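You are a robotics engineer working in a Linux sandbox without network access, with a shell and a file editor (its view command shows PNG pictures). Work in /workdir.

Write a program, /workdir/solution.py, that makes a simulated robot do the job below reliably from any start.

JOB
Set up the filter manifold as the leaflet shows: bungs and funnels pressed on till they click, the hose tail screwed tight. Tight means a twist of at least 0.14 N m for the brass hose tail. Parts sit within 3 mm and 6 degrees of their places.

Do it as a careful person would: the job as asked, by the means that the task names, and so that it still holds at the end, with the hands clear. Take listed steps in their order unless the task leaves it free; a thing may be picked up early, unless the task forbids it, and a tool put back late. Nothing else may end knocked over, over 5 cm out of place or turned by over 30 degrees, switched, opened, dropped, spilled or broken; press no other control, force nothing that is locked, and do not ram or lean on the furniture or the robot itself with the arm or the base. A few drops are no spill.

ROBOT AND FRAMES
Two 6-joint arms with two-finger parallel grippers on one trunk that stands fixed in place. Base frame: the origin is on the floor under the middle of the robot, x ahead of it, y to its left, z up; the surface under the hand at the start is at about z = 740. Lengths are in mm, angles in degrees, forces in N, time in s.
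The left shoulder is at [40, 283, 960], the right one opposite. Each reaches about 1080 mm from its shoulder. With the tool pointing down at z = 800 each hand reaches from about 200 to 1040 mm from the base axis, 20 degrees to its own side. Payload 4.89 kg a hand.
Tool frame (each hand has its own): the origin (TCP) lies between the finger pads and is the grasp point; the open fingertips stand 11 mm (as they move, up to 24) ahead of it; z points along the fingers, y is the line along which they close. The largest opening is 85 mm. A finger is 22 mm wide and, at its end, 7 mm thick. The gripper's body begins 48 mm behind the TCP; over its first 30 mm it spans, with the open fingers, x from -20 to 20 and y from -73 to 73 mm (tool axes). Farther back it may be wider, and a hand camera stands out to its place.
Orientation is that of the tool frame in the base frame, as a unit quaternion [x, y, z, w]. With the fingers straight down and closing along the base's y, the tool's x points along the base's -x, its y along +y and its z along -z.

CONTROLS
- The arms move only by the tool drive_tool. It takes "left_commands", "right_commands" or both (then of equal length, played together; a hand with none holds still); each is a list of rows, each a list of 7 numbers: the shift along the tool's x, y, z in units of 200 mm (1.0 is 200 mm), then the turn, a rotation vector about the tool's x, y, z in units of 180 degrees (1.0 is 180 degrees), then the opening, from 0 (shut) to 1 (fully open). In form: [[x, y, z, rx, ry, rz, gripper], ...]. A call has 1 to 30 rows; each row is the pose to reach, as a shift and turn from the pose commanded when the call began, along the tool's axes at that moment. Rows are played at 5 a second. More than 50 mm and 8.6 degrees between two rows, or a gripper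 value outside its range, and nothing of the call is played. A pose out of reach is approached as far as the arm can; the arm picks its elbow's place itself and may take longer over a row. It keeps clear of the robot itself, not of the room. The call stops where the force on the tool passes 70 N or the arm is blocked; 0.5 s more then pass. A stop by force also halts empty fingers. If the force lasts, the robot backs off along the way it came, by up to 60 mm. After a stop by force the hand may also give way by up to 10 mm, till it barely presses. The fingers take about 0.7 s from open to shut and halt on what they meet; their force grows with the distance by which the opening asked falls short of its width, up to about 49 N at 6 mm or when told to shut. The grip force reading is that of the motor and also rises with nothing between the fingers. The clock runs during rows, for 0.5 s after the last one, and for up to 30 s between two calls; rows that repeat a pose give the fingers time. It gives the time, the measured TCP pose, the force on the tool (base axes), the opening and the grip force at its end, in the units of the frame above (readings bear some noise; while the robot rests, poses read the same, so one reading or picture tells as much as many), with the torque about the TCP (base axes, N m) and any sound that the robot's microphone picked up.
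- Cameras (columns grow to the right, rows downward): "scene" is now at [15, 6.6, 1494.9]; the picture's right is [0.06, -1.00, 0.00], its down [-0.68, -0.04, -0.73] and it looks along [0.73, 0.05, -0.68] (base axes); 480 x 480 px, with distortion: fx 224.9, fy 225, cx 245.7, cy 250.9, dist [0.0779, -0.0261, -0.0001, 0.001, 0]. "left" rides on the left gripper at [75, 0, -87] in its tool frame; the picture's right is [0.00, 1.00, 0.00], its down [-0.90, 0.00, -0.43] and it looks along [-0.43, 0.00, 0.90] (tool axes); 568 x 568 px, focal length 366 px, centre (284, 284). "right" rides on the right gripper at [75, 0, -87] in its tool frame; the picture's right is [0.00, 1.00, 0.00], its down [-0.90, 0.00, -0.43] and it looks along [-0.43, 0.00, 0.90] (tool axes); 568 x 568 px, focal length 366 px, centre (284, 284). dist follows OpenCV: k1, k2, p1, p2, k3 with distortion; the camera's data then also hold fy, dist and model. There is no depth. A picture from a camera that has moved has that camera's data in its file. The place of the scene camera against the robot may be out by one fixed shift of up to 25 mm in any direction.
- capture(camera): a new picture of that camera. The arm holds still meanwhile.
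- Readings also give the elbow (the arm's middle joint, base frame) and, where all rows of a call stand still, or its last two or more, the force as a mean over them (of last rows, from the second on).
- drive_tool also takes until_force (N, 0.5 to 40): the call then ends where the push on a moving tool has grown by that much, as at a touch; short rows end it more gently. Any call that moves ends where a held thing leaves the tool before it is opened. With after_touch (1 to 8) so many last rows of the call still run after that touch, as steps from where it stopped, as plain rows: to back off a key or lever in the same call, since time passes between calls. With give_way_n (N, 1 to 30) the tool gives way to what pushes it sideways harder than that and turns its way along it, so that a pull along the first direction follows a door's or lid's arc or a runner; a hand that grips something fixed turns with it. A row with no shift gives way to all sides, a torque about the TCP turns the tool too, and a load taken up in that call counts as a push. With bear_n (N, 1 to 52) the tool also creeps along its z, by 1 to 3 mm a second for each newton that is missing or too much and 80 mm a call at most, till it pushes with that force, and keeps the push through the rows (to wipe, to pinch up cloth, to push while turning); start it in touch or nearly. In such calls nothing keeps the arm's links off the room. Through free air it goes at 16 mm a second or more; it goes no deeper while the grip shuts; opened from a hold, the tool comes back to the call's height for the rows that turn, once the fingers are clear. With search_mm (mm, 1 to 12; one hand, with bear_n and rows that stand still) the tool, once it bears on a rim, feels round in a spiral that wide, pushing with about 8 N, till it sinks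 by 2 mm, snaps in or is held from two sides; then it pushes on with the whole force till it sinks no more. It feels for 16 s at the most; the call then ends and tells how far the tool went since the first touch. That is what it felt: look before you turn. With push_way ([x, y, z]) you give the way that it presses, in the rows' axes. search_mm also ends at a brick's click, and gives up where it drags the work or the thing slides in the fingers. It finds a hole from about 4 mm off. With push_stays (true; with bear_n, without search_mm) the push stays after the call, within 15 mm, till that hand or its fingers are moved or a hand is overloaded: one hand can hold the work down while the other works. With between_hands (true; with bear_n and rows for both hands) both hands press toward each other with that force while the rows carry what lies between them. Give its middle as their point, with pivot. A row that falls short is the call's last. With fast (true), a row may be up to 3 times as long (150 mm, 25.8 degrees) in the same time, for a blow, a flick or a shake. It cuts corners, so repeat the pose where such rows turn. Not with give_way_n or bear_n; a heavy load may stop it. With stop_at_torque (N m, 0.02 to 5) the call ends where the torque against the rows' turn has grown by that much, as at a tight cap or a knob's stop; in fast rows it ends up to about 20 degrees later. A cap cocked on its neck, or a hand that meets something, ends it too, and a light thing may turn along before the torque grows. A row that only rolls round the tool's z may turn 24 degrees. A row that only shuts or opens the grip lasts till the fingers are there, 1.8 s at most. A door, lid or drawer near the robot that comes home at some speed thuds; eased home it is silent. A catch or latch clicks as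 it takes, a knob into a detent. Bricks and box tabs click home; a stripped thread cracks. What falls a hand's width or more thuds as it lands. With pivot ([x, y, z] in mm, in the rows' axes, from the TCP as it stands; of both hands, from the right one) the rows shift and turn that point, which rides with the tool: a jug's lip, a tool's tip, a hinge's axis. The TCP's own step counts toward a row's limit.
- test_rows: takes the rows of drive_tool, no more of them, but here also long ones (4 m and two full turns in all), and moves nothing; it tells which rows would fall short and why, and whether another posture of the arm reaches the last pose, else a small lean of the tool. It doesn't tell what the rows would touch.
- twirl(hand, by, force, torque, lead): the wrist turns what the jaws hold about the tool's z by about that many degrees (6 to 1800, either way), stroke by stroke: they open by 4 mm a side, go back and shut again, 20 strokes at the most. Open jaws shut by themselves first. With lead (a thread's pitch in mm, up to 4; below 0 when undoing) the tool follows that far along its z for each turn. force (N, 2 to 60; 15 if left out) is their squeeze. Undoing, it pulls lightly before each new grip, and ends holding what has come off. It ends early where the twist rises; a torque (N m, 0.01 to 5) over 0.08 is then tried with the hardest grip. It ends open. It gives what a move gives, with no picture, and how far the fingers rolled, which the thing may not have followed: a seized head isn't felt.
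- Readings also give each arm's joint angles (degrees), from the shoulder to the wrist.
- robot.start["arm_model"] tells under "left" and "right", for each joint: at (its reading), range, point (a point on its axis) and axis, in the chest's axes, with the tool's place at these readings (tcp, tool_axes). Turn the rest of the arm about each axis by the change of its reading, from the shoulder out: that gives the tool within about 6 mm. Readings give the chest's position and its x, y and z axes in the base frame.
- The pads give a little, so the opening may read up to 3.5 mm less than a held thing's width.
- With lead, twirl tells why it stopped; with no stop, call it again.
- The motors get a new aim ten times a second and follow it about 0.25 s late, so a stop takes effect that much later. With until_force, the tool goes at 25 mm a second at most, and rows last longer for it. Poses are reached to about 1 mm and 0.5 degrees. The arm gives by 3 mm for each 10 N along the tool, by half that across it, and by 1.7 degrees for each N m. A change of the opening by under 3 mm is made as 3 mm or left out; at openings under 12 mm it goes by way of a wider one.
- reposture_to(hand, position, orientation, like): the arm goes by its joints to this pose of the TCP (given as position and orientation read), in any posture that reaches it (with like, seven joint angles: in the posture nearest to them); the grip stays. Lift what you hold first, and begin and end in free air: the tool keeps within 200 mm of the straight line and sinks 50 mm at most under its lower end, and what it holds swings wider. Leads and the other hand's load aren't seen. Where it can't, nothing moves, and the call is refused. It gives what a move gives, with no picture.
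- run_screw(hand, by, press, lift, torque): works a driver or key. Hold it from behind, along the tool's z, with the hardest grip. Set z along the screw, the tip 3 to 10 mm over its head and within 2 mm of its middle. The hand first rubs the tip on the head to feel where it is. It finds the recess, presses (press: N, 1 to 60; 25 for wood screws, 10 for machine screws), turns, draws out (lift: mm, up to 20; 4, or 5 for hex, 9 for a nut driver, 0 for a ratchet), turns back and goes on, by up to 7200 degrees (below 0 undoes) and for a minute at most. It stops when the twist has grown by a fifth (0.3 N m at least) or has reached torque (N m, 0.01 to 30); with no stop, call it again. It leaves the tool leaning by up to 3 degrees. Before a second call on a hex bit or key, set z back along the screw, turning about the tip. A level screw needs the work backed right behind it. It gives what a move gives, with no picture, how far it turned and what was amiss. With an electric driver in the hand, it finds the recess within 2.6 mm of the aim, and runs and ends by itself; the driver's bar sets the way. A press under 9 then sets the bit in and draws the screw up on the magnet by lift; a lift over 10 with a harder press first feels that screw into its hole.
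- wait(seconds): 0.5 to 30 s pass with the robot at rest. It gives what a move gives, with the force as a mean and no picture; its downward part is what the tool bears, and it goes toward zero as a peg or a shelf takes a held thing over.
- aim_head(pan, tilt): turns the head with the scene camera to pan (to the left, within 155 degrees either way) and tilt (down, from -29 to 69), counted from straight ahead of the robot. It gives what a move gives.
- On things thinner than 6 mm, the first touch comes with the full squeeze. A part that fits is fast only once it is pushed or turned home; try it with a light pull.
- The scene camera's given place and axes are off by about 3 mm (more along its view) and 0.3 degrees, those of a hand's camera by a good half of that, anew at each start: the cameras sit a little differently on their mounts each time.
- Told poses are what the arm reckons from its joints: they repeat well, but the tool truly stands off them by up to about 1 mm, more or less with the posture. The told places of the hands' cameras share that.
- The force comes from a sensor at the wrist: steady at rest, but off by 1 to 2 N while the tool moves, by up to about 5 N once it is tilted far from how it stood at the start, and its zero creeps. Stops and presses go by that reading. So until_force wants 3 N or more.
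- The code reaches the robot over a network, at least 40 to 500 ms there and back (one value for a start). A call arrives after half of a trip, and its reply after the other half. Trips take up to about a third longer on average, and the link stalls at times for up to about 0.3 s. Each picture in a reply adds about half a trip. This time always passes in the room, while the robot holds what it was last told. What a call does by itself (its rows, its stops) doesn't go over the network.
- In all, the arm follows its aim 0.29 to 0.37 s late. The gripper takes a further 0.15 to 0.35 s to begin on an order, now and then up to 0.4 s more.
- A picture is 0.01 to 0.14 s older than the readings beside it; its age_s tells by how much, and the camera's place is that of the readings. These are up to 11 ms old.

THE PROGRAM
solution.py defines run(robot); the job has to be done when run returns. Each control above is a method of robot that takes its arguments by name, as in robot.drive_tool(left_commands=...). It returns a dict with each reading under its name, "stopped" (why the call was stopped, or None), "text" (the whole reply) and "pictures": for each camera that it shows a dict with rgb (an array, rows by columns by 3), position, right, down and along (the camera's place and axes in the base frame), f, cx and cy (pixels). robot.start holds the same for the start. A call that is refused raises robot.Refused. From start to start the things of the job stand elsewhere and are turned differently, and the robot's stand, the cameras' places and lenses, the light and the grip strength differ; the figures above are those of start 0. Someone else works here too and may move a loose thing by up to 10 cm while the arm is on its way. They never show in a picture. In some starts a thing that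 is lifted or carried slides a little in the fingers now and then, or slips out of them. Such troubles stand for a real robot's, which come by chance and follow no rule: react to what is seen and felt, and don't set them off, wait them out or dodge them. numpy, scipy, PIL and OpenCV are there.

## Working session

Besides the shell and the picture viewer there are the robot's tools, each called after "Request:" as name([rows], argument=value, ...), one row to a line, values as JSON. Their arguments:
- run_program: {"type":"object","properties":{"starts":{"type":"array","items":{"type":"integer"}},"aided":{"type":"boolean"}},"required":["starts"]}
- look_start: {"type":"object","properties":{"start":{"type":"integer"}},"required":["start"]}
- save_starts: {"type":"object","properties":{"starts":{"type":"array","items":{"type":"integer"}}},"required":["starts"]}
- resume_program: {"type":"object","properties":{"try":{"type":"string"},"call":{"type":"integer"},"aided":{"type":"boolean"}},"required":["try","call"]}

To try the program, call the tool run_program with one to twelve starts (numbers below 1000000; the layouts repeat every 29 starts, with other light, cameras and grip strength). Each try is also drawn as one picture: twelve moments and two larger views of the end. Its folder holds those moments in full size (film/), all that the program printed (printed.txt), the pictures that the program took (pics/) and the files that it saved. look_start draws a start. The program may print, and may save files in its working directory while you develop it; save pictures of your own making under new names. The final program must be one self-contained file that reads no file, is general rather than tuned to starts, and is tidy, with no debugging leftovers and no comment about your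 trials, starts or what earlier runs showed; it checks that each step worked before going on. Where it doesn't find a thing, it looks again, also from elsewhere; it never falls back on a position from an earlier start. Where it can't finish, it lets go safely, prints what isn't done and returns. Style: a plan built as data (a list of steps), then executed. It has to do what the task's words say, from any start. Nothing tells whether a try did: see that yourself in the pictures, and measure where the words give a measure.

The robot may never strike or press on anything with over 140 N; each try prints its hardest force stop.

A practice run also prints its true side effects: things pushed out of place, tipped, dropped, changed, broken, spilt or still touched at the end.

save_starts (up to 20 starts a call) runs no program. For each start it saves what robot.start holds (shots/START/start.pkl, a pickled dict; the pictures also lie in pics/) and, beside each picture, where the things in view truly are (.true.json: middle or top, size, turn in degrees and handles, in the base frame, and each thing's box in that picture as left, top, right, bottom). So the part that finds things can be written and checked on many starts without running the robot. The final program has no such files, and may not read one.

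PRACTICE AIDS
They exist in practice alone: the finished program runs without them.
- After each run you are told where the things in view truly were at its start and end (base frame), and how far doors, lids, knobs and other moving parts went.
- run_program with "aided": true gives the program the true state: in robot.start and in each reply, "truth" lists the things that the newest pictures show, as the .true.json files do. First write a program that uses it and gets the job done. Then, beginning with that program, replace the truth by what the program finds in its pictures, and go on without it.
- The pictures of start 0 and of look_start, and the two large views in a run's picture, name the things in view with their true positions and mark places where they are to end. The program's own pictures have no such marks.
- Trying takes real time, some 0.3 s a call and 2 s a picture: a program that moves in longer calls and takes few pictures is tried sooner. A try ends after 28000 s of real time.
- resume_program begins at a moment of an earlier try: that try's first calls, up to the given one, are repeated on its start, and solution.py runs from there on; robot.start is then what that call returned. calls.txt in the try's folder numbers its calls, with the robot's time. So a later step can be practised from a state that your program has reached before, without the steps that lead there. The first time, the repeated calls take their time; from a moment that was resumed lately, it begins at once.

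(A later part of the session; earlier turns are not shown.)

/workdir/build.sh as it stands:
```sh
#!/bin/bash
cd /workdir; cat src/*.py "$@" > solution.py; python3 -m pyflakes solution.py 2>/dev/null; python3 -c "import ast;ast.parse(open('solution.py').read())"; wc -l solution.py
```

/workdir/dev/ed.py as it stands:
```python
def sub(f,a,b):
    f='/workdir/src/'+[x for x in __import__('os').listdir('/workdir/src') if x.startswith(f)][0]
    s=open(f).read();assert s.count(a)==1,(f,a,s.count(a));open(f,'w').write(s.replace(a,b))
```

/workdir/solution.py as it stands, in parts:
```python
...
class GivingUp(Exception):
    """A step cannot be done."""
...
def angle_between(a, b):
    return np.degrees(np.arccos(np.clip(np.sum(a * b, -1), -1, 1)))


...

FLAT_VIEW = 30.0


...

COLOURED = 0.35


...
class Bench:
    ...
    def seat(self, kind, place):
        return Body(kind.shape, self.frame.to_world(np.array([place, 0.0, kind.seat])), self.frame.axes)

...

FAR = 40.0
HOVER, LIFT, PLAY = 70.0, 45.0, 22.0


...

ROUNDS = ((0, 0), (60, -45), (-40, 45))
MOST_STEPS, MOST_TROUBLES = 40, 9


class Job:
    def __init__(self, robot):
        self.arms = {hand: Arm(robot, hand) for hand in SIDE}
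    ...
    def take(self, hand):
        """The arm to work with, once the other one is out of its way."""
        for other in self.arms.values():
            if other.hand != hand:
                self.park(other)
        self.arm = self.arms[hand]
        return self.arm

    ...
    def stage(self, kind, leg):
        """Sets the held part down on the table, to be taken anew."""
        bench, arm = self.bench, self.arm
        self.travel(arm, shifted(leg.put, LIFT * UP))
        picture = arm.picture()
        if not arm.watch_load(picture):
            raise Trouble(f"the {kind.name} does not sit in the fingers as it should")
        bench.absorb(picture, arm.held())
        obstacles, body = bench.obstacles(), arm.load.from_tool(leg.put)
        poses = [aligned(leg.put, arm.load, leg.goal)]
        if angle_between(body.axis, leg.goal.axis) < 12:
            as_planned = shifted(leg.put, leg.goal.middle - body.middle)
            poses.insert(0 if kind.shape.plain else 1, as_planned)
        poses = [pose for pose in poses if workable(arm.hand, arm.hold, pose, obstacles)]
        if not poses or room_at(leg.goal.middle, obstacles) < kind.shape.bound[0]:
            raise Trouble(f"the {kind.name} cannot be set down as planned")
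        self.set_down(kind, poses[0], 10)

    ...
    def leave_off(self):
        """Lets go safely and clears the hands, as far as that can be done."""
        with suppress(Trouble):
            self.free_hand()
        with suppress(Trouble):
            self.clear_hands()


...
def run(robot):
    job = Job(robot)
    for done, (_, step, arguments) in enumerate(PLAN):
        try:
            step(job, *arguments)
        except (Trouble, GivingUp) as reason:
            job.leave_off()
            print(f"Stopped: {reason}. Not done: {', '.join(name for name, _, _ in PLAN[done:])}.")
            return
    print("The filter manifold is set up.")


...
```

Request:
run_program(starts=[86,91,95,81,96,93], aided=true)

```text
start 86: the program ran to its end; ended at 796 s after 393 calls; force stops 0; side effects: none; picture: runs/025_start86/film.png
truly, at the start (base frame, mm): steel manifold middle [856.0, 158.0, 779.0], turned -90.0 degrees; blue filter base middle [683.0, 246.0, 765.0], turned 62.0 degrees; white support disc middle [682.0, 519.0, 776.0], turned -95.0 degrees; funnel lid middle [685.0, -217.0, 753.0], turned 130.0 degrees; blue filter base middle [820.0, 616.0, 765.0], turned 62.0 degrees; white support disc middle [757.0, 511.0, 776.0], turned -95.0 degrees; funnel lid middle [922.0, -255.0, 753.0], turned -91.0 degrees; blue filter base middle [950.0, 435.0, 765.0], turned -132.0 degrees; white support disc middle [832.0, 504.0, 776.0], turned -95.0 degrees; funnel lid middle [713.0, -87.0, 753.0], turned 142.0 degrees; red bung middle [995.0, 277.0, 753.0], turned -30.0 degrees; amber funnel middle [1018.0, -63.0, 767.0], turned -158.0 degrees; red bung middle [656.0, 36.0, 753.0], turned 161.0 degrees; amber funnel middle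 [659.0, 113.0, 767.0], turned -138.0 degrees; red bung middle [986.0, 96.0, 753.0], turned 46.0 degrees; amber funnel middle [863.0, -101.0, 767.0], turned -62.0 degrees
truly, at the end (base frame, mm): steel manifold middle [855.0, 158.0, 779.0], turned -90.0 degrees; blue filter base middle [855.0, 70.0, 833.0], turned 51.0 degrees; white support disc middle [856.0, 281.0, 858.0], turned -116.0 degrees; funnel lid middle [685.0, -217.0, 753.0], turned 130.0 degrees; blue filter base middle [856.0, 281.0, 833.0], turned 42.0 degrees; white support disc middle [855.0, 176.0, 858.0], turned -137.0 degrees; funnel lid middle [922.0, -255.0, 753.0], turned -91.0 degrees; blue filter base middle [855.0, 176.0, 833.0], turned -152.0 degrees; white support disc middle [855.0, 70.0, 858.0], turned 114.0 degrees; funnel lid middle [713.0, -87.0, 753.0], turned 142.0 degrees; amber funnel middle [1018.0, -63.0, 767.0], turned -158.0 degrees; amber funnel middle [659.0, 113.0, 767.0], turned -138.0 degrees; amber funnel middle [863.0, -101.0, 767.0], turned -62.0 degrees; brass hose tail middle [855.0, -9.0, 808.0], turned -120.0 degrees
The filter manifold is set up.
calls 393 pics 140 real 793 cpu 111 ['DROP disc', 'DROP disc', '318:the support disc cannot be set down as p']

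start 91: the program ran to its end; ended at 864 s after 423 calls; force stops 0; side effects: none; picture: runs/025_start91/film.png
truly, at the start (base frame, mm): steel manifold middle [700.0, 122.0, 779.0], turned -90.0 degrees; blue filter base middle [502.0, 315.0, 765.0], turned -108.0 degrees; white support disc middle [615.0, 445.0, 776.0], turned -90.0 degrees; funnel lid middle [753.0, -300.0, 753.0], turned -93.0 degrees; blue filter base middle [612.0, 567.0, 765.0], turned -89.0 degrees; white support disc middle [690.0, 445.0, 776.0], turned -90.0 degrees; funnel lid middle [980.0, -206.0, 753.0], turned 90.0 degrees; blue filter base middle [778.0, 546.0, 765.0], turned -112.0 degrees; white support disc middle [765.0, 445.0, 776.0], turned -90.0 degrees; funnel lid middle [853.0, 84.0, 753.0], turned 32.0 degrees; red bung middle [575.0, 301.0, 753.0], turned 7.0 degrees; amber funnel middle [591.0, -276.0, 767.0], turned -22.0 degrees; red bung middle [810.0, 167.0, 753.0], turned 112.0 degrees; amber funnel middle [760.0, -135.0, 767.0], turned -70.0 degrees; red bung middle [845.0, 290.0, 753.0], turned 65.0 degrees; amber funnel middle [583.0, 225.0, 767.0], turned -165.0 degrees
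truly, at the end (base frame, mm): steel manifold middle [700.0, 122.0, 779.0], turned -90.0 degrees; blue filter base middle [700.0, 35.0, 833.0], turned -127.0 degrees; white support disc middle [700.0, 35.0, 858.0], turned -158.0 degrees; funnel lid middle [753.0, -300.0, 753.0], turned -93.0 degrees; blue filter base middle [700.0, 245.0, 833.0], turned -119.0 degrees; white support disc middle [699.0, 246.0, 858.0], turned -100.0 degrees; funnel lid middle [980.0, -206.0, 753.0], turned 90.0 degrees; blue filter base middle [700.0, 140.0, 833.0], turned -141.0 degrees; white support disc middle [699.0, 140.0, 858.0], turned -111.0 degrees; funnel lid middle [853.0, 84.0, 753.0], turned 32.0 degrees; amber funnel middle [591.0, -276.0, 767.0], turned -22.0 degrees; amber funnel middle [760.0, -135.0, 767.0], turned -70.0 degrees; amber funnel middle [583.0, 225.0, 767.0], turned -165.0 degrees; brass hose tail middle [700.0, -45.0, 808.0], turned -180.0 degrees
The filter manifold is set up.
calls 423 pics 162 real 852 cpu 144 ['50:the hose tail is not where it was', 'DROP disc', 'DROP disc']

start 95: the program ran to its end; ended at 733 s after 364 calls; force stops 0; side effects: none; picture: runs/025_start95/film.png
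truly, at the start (base frame, mm): steel manifold middle [750.0, 72.0, 779.0], turned -90.0 degrees; blue filter base middle [559.0, 287.0, 765.0], turned 124.0 degrees; white support disc middle [667.0, 393.0, 776.0], turned -89.0 degrees; funnel lid middle [844.0, -299.0, 753.0], turned 96.0 degrees; blue filter base middle [879.0, 141.0, 765.0], turned 35.0 degrees; white support disc middle [742.0, 394.0, 776.0], turned -89.0 degrees; funnel lid middle [626.0, -209.0, 753.0], turned -117.0 degrees; blue filter base middle [852.0, 520.0, 765.0], turned 163.0 degrees; white support disc middle [817.0, 394.0, 776.0], turned -89.0 degrees; funnel lid middle [894.0, -133.0, 753.0], turned -85.0 degrees; red bung middle [552.0, 367.0, 753.0], turned -148.0 degrees; amber funnel middle [589.0, -302.0, 767.0], turned -80.0 degrees; red bung middle [606.0, 30.0, 753.0], turned 54.0 degrees; amber funnel middle [617.0, -96.0, 767.0], turned -64.0 degrees; red bung middle [567.0, 124.0, 753.0], turned 147.0 degrees; amber funnel middle [763.0, -170.0, 767.0], turned 127.0 degrees
truly, at the end (base frame, mm): steel manifold middle [750.0, 72.0, 779.0], turned -90.0 degrees; blue filter base middle [750.0, 90.0, 833.0], turned 104.0 degrees; white support disc middle [751.0, 90.0, 858.0], turned -66.0 degrees; funnel lid middle [844.0, -299.0, 753.0], turned 96.0 degrees; blue filter base middle [749.0, -15.0, 833.0], turned 26.0 degrees; white support disc middle [749.0, -15.0, 858.0], turned 12.0 degrees; funnel lid middle [626.0, -209.0, 753.0], turned -117.0 degrees; blue filter base middle [750.0, 195.0, 833.0], turned 134.0 degrees; white support disc middle [750.0, 195.0, 858.0], turned -110.0 degrees; funnel lid middle [894.0, -133.0, 753.0], turned -85.0 degrees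; red bung middle [750.0, 195.0, 819.0], turned 153.0 degrees; amber funnel middle [589.0, -302.0, 767.0], turned -80.0 degrees; amber funnel middle [617.0, -96.0, 767.0], turned -64.0 degrees; amber funnel middle [763.0, -170.0, 767.0], turned 127.0 degrees; brass hose tail middle [750.0, -95.0, 808.0], turned 0.0 degrees
The filter manifold is set up.
calls 364 pics 131 real 759 cpu 136 ['DROP disc', 'DROP disc']

start 81: the program ran to its end; ended at 538 s after 259 calls; force stops 0; side effects: none; picture: runs/025_start81/film.png
truly, at the start (base frame, mm): steel manifold middle [848.0, 178.0, 779.0], turned -89.0 degrees; blue filter base middle [731.0, 59.0, 765.0], turned -146.0 degrees; white support disc middle [776.0, 500.0, 776.0], turned -72.0 degrees; funnel lid middle [973.0, -67.0, 753.0], turned 156.0 degrees; blue filter base middle [1002.0, 158.0, 765.0], turned -150.0 degrees; white support disc middle [848.0, 523.0, 776.0], turned -72.0 degrees; funnel lid middle [868.0, -118.0, 753.0], turned 150.0 degrees; blue filter base middle [988.0, 252.0, 765.0], turned -80.0 degrees; white support disc middle [919.0, 546.0, 776.0], turned -72.0 degrees; funnel lid middle [887.0, -294.0, 753.0], turned -122.0 degrees; red bung middle [740.0, 288.0, 753.0], turned -153.0 degrees; amber funnel middle [741.0, -287.0, 767.0], turned -169.0 degrees; red bung middle [737.0, 203.0, 753.0], turned 59.0 degrees; amber funnel middle [753.0, -61.0, 767.0], turned -147.0 degrees; red bung middle [652.0, 29.0, 753.0], turned -157.0 degrees; amber funnel middle [673.0, -190.0, 767.0], turned -72.0 degrees
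truly, at the end (base frame, mm): steel manifold middle [848.0, 178.0, 779.0], turned -89.0 degrees; blue filter base middle [849.0, 91.0, 833.0], turned -134.0 degrees; white support disc middle [849.0, 91.0, 858.0], turned -99.0 degrees; funnel lid middle [973.0, -67.0, 753.0], turned 156.0 degrees; blue filter base middle [847.0, 196.0, 833.0], turned -130.0 degrees; white support disc middle [847.0, 196.0, 858.0], turned -102.0 degrees; funnel lid middle [868.0, -118.0, 753.0], turned 150.0 degrees; blue filter base middle [846.0, 301.0, 833.0], turned -69.0 degrees; white support disc middle [846.0, 301.0, 858.0], turned -92.0 degrees; funnel lid middle [887.0, -294.0, 753.0], turned -122.0 degrees; amber funnel middle [741.0, -287.0, 767.0], turned -169.0 degrees; amber funnel middle [753.0, -61.0, 767.0], turned -147.0 degrees; red bung middle [849.0, 91.0, 819.0], turned -145.0 degrees; amber funnel middle [673.0, -190.0, 767.0], turned -72.0 degrees; brass hose tail middle [850.0, 11.0, 808.0], turned 61.0 degrees
The filter manifold is set up.
calls 259 pics 84 real 534 cpu 60 ['DROP disc']

start 96: the program ran to its end; ended at 678 s after 330 calls; force stops 0; side effects: none; picture: runs/025_start96/film.png
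truly, at the start (base frame, mm): steel manifold middle [744.0, 70.0, 779.0], turned -92.0 degrees; blue filter base middle [870.0, 146.0, 765.0], turned 29.0 degrees; white support disc middle [657.0, 405.0, 776.0], turned -87.0 degrees; funnel lid middle [560.0, -71.0, 753.0], turned -15.0 degrees; blue filter base middle [915.0, 444.0, 765.0], turned 14.0 degrees; white support disc middle [732.0, 408.0, 776.0], turned -87.0 degrees; funnel lid middle [759.0, -190.0, 753.0], turned -6.0 degrees; blue filter base middle [555.0, 200.0, 765.0], turned -154.0 degrees; white support disc middle [807.0, 412.0, 776.0], turned -87.0 degrees; funnel lid middle [855.0, -277.0, 753.0], turned 59.0 degrees; red bung middle [580.0, 309.0, 753.0], turned -175.0 degrees; amber funnel middle [619.0, -198.0, 767.0], turned -28.0 degrees; red bung middle [609.0, 122.0, 753.0], turned -138.0 degrees; amber funnel middle [872.0, 48.0, 767.0], turned 169.0 degrees; red bung middle [638.0, -31.0, 753.0], turned 109.0 degrees; amber funnel middle [878.0, -104.0, 767.0], turned -102.0 degrees
truly, at the end (base frame, mm): steel manifold middle [744.0, 70.0, 779.0], turned -92.0 degrees; blue filter base middle [741.0, -17.0, 833.0], turned 17.0 degrees; white support disc middle [742.0, -16.0, 858.0], turned 47.0 degrees; funnel lid middle [560.0, -71.0, 753.0], turned -15.0 degrees; blue filter base middle [749.0, 193.0, 833.0], turned -8.0 degrees; white support disc middle [750.0, 193.0, 858.0], turned -111.0 degrees; funnel lid middle [759.0, -190.0, 753.0], turned -6.0 degrees; blue filter base middle [746.0, 88.0, 833.0], turned -157.0 degrees; white support disc middle [746.0, 88.0, 858.0], turned 89.0 degrees; funnel lid middle [855.0, -277.0, 753.0], turned 59.0 degrees; amber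 funnel middle [619.0, -198.0, 767.0], turned -28.0 degrees; amber funnel middle [872.0, 48.0, 767.0], turned 169.0 degrees; amber funnel middle [878.0, -104.0, 767.0], turned -102.0 degrees; brass hose tail middle [738.0, -97.0, 808.0], turned 58.0 degrees
The filter manifold is set up.
calls 330 pics 124 real 690 cpu 131 ['DROP disc', 'DROP disc']

start 93: the program ran to its end; ended at 682 s after 330 calls; force stops 0; side effects: none; picture: runs/025_start93/film.png
truly, at the start (base frame, mm): steel manifold middle [750.0, 122.0, 779.0], turned -90.0 degrees; blue filter base middle [724.0, 524.0, 765.0], turned -69.0 degrees; white support disc middle [665.0, 445.0, 776.0], turned -90.0 degrees; funnel lid middle [621.0, -236.0, 753.0], turned -88.0 degrees; blue filter base middle [582.0, 255.0, 765.0], turned 167.0 degrees; white support disc middle [740.0, 445.0, 776.0], turned -90.0 degrees; funnel lid middle [731.0, -142.0, 753.0], turned -49.0 degrees; blue filter base middle [896.0, 256.0, 765.0], turned -27.0 degrees; white support disc middle [815.0, 445.0, 776.0], turned -90.0 degrees; funnel lid middle [910.0, -8.0, 753.0], turned 27.0 degrees; red bung middle [566.0, 378.0, 753.0], turned 66.0 degrees; amber funnel middle [613.0, -142.0, 767.0], turned -161.0 degrees; red bung middle [600.0, 39.0, 753.0], turned 91.0 degrees; amber funnel middle [826.0, -154.0, 774.0], turned -115.0 degrees; red bung middle [545.0, 59.0, 753.0], turned -177.0 degrees; amber funnel middle [784.0, -327.0, 767.0], turned 86.0 degrees
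truly, at the end (base frame, mm): steel manifold middle [749.0, 122.0, 779.0], turned -90.0 degrees; blue filter base middle [750.0, 245.0, 833.0], turned -118.0 degrees; white support disc middle [748.0, 35.0, 858.0], turned 29.0 degrees; funnel lid middle [621.0, -236.0, 753.0], turned -88.0 degrees; blue filter base middle [748.0, 35.0, 833.0], turned -118.0 degrees; white support disc middle [749.0, 140.0, 858.0], turned -111.0 degrees; funnel lid middle [731.0, -142.0, 753.0], turned -49.0 degrees; blue filter base middle [750.0, 140.0, 833.0], turned -37.0 degrees; white support disc middle [750.0, 245.0, 858.0], turned -101.0 degrees; funnel lid middle [910.0, -8.0, 753.0], turned 27.0 degrees; amber funnel middle [613.0, -142.0, 767.0], turned -161.0 degrees; amber funnel middle [826.0, -154.0, 774.0], turned -115.0 degrees; amber funnel middle [784.0, -327.0, 767.0], turned 86.0 degrees; brass hose tail middle [749.0, -45.0, 808.0], turned 120.0 degrees
The filter manifold is set up.
calls 330 pics 122 real 689 cpu 111 ['DROP disc', 'DROP disc']
```

```bash
cd /workdir && grep -h "seated.*support disc" runs/025_*/log.txt | awk '{print $4, $(NF)}' | sort | uniq -c; grep -c -e "--- pick support" runs/025_*/log.txt; awk '$1>=304 && $1<=322' runs/025_start86/log.txt | cut -c1-200; grep -h -B3 "lower to" runs/025_*/log.txt | grep "load sup" | grep -E "true (6|7|8|9|10)[0-9]"
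```

```text
      5 False 0
      6 False False
     41 True 0
     10 True True
runs/025_start81/log.txt:3
runs/025_start86/log.txt:10
runs/025_start91/log.txt:7
runs/025_start93/log.txt:8
runs/025_start95/log.txt:9
runs/025_start96/log.txt:8
 304  628.7    l PICTURE 103 view<study<choose
 305  630.4    l move<travel<view 3  [758.  292.4 872.5  -0.1 -14.8  -0.1] F [-0.6, -0.1, 0.3] o 85.3 g 0.1  
 306  630.4    l PICTURE 104 view<study<choose
 307  632.9    l move<travel<view 3  [816.8 265.5 876.4  15.   -5.2  -7.6] F [-0.8, -0.1, -0.3] o 85.3 g 0.1  
 308  632.9    l PICTURE 105 view<study<choose
 308  632.9       settle support disc True [759.2 290.5 745.5] propped False score 1.00 
 308  632.9 --- pick support disc [759.2 290.5 745.5] [-0.  0. -1.] left 6.2 [ 752.2  284.1  763.8 -137.7   37.    33.6] [680.2 265.  766.2  -0.   51.    0. ] False
 309  650.7    l move<travel<approach 22  [ 722.4  249.   889.8 -124.    33.2   30. ] F [-0.4, 0.2, -1.0] o 64.5 g 0.0  
 310  652.4    l move<travel<approach 5  [ 712.5  247.3  808.1 -137.9   37.2   33.8] F [-0.6, 0.8, -0.7] o 64.5 g 0.1  
 311  652.4    l PICTURE 106 approach<carry
 311  652.4       confirm support disc [758.1 291.4 745.5] True sup 0.78 n 0 ch [ 0.  0. -0.  0.  0.  0.] 
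 312  656.7    l feel<approach<carry 15 {'until_force': 8} [ 751.7  285.6  763.6 -137.8   37.    33.8] F [-0.8, 0.2, -0.7] o 64.5 g 0.1  
 313  656.7    l PICTURE 107 pick<carry
 313  656.7       confirm support disc [757.7 291.2 745.5] True sup 0.82 n 0 ch [-0.4 -0.2  0.3  0.   0.   0. ] 
 314  659.0    l set_opening<pick<carry 3  [ 751.5  285.5  763.5 -137.8   37.1   33.7] F [-0.1, 0.7, 1.8] o 41.3 g 62.8  
 315  659.0    l PICTURE 108 pick<carry
 315  659.0       note sup 0.70 n 125 ch [-0.7  0.8  0.2  0.1 -0.1  0. ] at [-8.8 -1.1 18.3] ERR [-3.  -1.1  0.7] tilt 179.8 true 180
 316  660.4    l move<pick<carry 2  [ 751.5  285.5  808.  -137.8   37.1   33.7] F [-0.3, 0.6, -1.4] o 41.3 g 62.8  
 317  665.6    l move<travel<stage 20  [680.4 265.1 811.1  -0.   51.1  -0.2] F [-0.4, 1.4, -1.1] o 41.3 g 62.6  
 318  665.6    l PICTURE 109 stage<carry
 318  665.6       load sup 0.74 n 0 ch [ 0.4  0.4  0.9  0.   0.  26.3] True ERR [-1.1 -0.6  2.2] tilt 105.2 true 79
 318  665.6 !!!!! Trouble the support disc cannot be set down as planned
 318  665.6 +++ recover
 319  670.2    l move<travel<free_hand 11  [699.2 266.5 836.2 -29.9 -21.8  12.7] F [-0.7, -0.7, 0.1] o 41.3 g 62.5  
 319  670.2       lower to [699.5 266.1 766.3 -30.  -21.7  12.5]
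 320  671.5    l move<lower<set_down 3  [699.4 265.4 817.8 -29.8 -21.8  12.6] F [-0.4, -0.3, 0.6] o 41.3 g 62.8  
 321  674.5    l feel<lower<set_down 13 {'until_force': 4} [699.5 266.4 773.3 -30.3 -21.5  12.4] F [-0.5, -0.6, 0.7] o 41.3 g 62.3 the force on the tool changed by as much 
 321  674.5       lowered: off [-0.   0.3  7.  -0.3  0.1 -0.1]
 322  676.5    l set_opening<withdraw<set_down 3  [699.6 266.4 773.5 -30.3 -21.5  12.4] F [-0.4, -0.4, 0.7] o 64.8 g 0.0  
 363  748.2       load sup 0.66 n 0 ch [ 0.8 -0.8  0.8  0.   0.   2.4] True ERR [-0.9 -1.5  1. ] tilt 81.5 true 79
 395  816.1       load sup 0.66 n 0 ch [-0.8  2.3 -0.   0.   0.   0.8] True ERR [-0.1  1.6 -2.4] tilt 78.8 true 79
 301  631.2       load sup 0.70 n 0 ch [ 0.6  0.4 -2.1  0.   0.   0. ] True ERR [ 0.8  1.  -3.7] tilt 79.1 true 79
 322  665.6       load sup 0.69 n 0 ch [ 0.1 -0.4 -0.2  0.   0.   0.1] True ERR [-1.3 -0.3 -2.2] tilt 79.1 true 79
 300  629.7       load sup 0.68 n 0 ch [ 3.  -1.3 -0.5  0.   0.   7.7] True ERR [ 1.7 -0.5  0.7] tilt 86.8 true 79
```

```bash
cd /workdir/dev && python - <<'EOF'
from ed import sub
sub('h','''        """Sets the held part down on the table, to be taken anew."""''','''        """Sets the held part down on the table, to be taken anew; a plain part's tilt is not judged by eye."""''')
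sub('h','''        if angle_between(body.axis, leg.goal.axis) < 12:
''','''        if kind.shape.plain or angle_between(body.axis, leg.goal.axis) < 12:
''')
sub('h','''ROUNDS = ((0, 0), (60, -45), (-40, 45))
MOST_STEPS, MOST_TROUBLES = 40, 9


class Job:
''','''ROUNDS = ((0, 0), (60, -45), (-40, 45))    # shift and yaw of the cameras in each round over the table
MOST_STEPS, MOST_TROUBLES = 40, 9          # allowed for one seat


class Job:
    """The two arms, what they know of the bench, and the steps that they can take."""

''')
sub('h','''        except (Trouble, GivingUp) as reason:
            job.leave_off()''','''        except Exception as reason:
            job.leave_off()''')
sub('c','''FLAT_VIEW = 30.0
''','''FLAT_VIEW = 30.0              # a view flatter than this tells little about where a part is
''')
sub('e','''COLOURED = 0.35
''','''COLOURED = 0.35               # the share of a part that has to show its colour
''')
sub('f','''FAR = 40.0
HOVER, LIFT, PLAY = 70.0, 45.0, 22.0
''','''FAR = 40.0                    # wider gaps than this all count the same
HOVER = 70.0                  # the fingers' straight way in to a grasp and out of it
LIFT = 45.0                   # a part's straight way up from the table and down to it
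PLAY = 22.0                   # how much wider than a part the fingers open
''')
EOF
cd .. && ./build.sh && awk 'length>120{print FILENAME": "FNR": "length}' solution.py; grep -n -i -E "open\(|pickle|truth|debug|trial|start [0-9]|run [0-9]|print\(" solution.py; grep -n "#" solution.py | grep -v -e "-----" | cut -c1-150; tail -32 solution.py; md5sum solution.py; cp solution.py tmp/final_026.py; rm -rf tmp/src_026; cp -r src tmp/src_026
```

```text
1997 solution.py
1995:            print(f"Stopped: {reason}. Not done: {', '.join(name for name, _, _ in PLAN[done:])}.")
1997:    print("The filter manifold is set up.")
177:    outline: tuple        # (height, radius) from the foot up
178:    bore: tuple = ()      # the same for a hole along its axis
179:    rings: tuple = ()     # further circles that show as lines
180:    nut: float = 0.0      # hexagonal up to this height, with corners on the x axis
181:    plain: bool = False   # so white all over that only its silhouette shows
358:    height: float             # where on the axis, from the foot
360:    bite: float               # how far the fingertips reach past that point
361:    angles: tuple             # between the fingers and the axis; 0 is from straight above
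362:    floor: float = -np.inf    # the height on the part that the fingertips stay above
363:    shut: float = 0.0         # the opening asked for while it is held
364:    corner: float = 0.0       # how far that point lies from the middle of the pads, toward their lower corners
365:    keyed: bool = False       # it needs the pads square to a nut
373:    rests: tuple              # elevations of its axis in which it can lie on the table
374:    rights: float             # let go at this elevation, it falls upright
375:    places: tuple             # where along the manifold it is fitted
376:    seat: float               # height of its foot over the table when fitted
377:    entry: float              # how far it goes into or over its seat
378:    holds: tuple              # the first one is for fitting it, the others are for turning it over
379:    pressing: Hold = None     # how the fingertips press it till it clicks
428:    score: float = 1.0        # how well it matched the picture in which it was found
429:    detail: float = 0.0       # pixels to the millimetre in the closest look at it
430:    propped: bool = False     # it does not simply rest on the table
431:    doubtful: bool = False    # how it lies has to be studied before it is taken
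456:FLAT_VIEW = 30.0              # a view flatter than this tells little about where a part is
546:    change: np.ndarray        # shift and rotation vector about the pivot
548:    support: float            # share of the visible outline that lies on edges
549:    count: int                # visible outline points
550:    weight: np.ndarray        # what the picture tells about the change (inverse covariance)
952:COLOURED = 0.35               # the share of a part that has to show its colour
1123:FAR = 40.0                    # wider gaps than this all count the same
1124:HOVER = 70.0                  # the fingers' straight way in to a grasp and out of it
1125:LIFT = 45.0                   # a part's straight way up from the table and down to it
1126:PLAY = 22.0                   # how much wider than a part the fingers open
1546:ROUNDS = ((0, 0), (60, -45), (-40, 45))    # shift and yaw of the cameras in each round over the table
1547:MOST_STEPS, MOST_TROUBLES = 40, 9          # allowed for one seat
1557:        self.fast = set()         # seats whose parts have clicked or are screwed tight
1558:        self.checked = set()      # seats whose parts have been seen in place
1560:    # ---- getting about and looking
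1651:    # ---- handling
1801:    # ---- making parts fast
1859:    # ---- checking and recovering
1933:    # ---- the steps of the plan
        except Trouble:
            self.checked.discard(SEATS[-1])
        self.install(*SEATS[-1])

    def clear_hands(self):
        for arm in (self.arm, *self.arms.values()):
            self.park(arm)

    def leave_off(self):
        """Lets go safely and clears the hands, as far as that can be done."""
        with suppress(Trouble):
            self.free_hand()
        with suppress(Trouble):
            self.clear_hands()


PLAN = [("finding the manifold and the parts", Job.survey, ()),
        *((f"{kind.name} {kind.places.index(place) + 1}", Job.install, (kind, place)) for kind, place in SEATS),
        ("the last look", Job.inspect, ()),
        ("clearing the hands", Job.clear_hands, ())]


def run(robot):
    job = Job(robot)
    for done, (_, step, arguments) in enumerate(PLAN):
        try:
            step(job, *arguments)
        except Exception as reason:
            job.leave_off()
            print(f"Stopped: {reason}. Not done: {', '.join(name for name, _, _ in PLAN[done:])}.")
            return
    print("The filter manifold is set up.")
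393e894fb92ddef500474a7f19cebe7a  solution.py
```

```bash
cd /workdir/dev && python - <<'EOF'
from ed import sub
sub('h','''                    raise GivingUp(trouble) from trouble
''','''                    raise GivingUp(trouble) from trouble
                print(f"Taking up the {seat[0].name} anew: {trouble}.")
''')
EOF
cd .. && ./build.sh && sed -n '/def install/,/def inspect/p' solution.py; md5sum solution.py; cp solution.py tmp/final_026.py; rm -rf tmp/src_026; cp -r src tmp/src_026
```

```text
1998 solution.py
    def install(self, *last):
        """Works on the first seat that is not done, up to the given one, until all of these are."""
        seats, seat, troubled, troubles = SEATS[:SEATS.index(last) + 1], last, False, 0
        for _ in range(MOST_STEPS):
            try:
                if troubled:
                    self.recover(*seat)
                troubled, seat = False, next((seat for seat in seats if seat not in self.checked), None)
                if seat is None:
                    return
                self.advance(*seat)
            except Trouble as trouble:
                troubled, troubles = True, troubles + 1
                if troubles > MOST_TROUBLES:
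                    raise GivingUp(trouble) from trouble
                print(f"Taking up the {seat[0].name} anew: {trouble}.")
        raise GivingUp("a part does not get to its seat")

    def inspect(self):
4ba5c06d78c46481de83dd13f5b29a3a  solution.py
```

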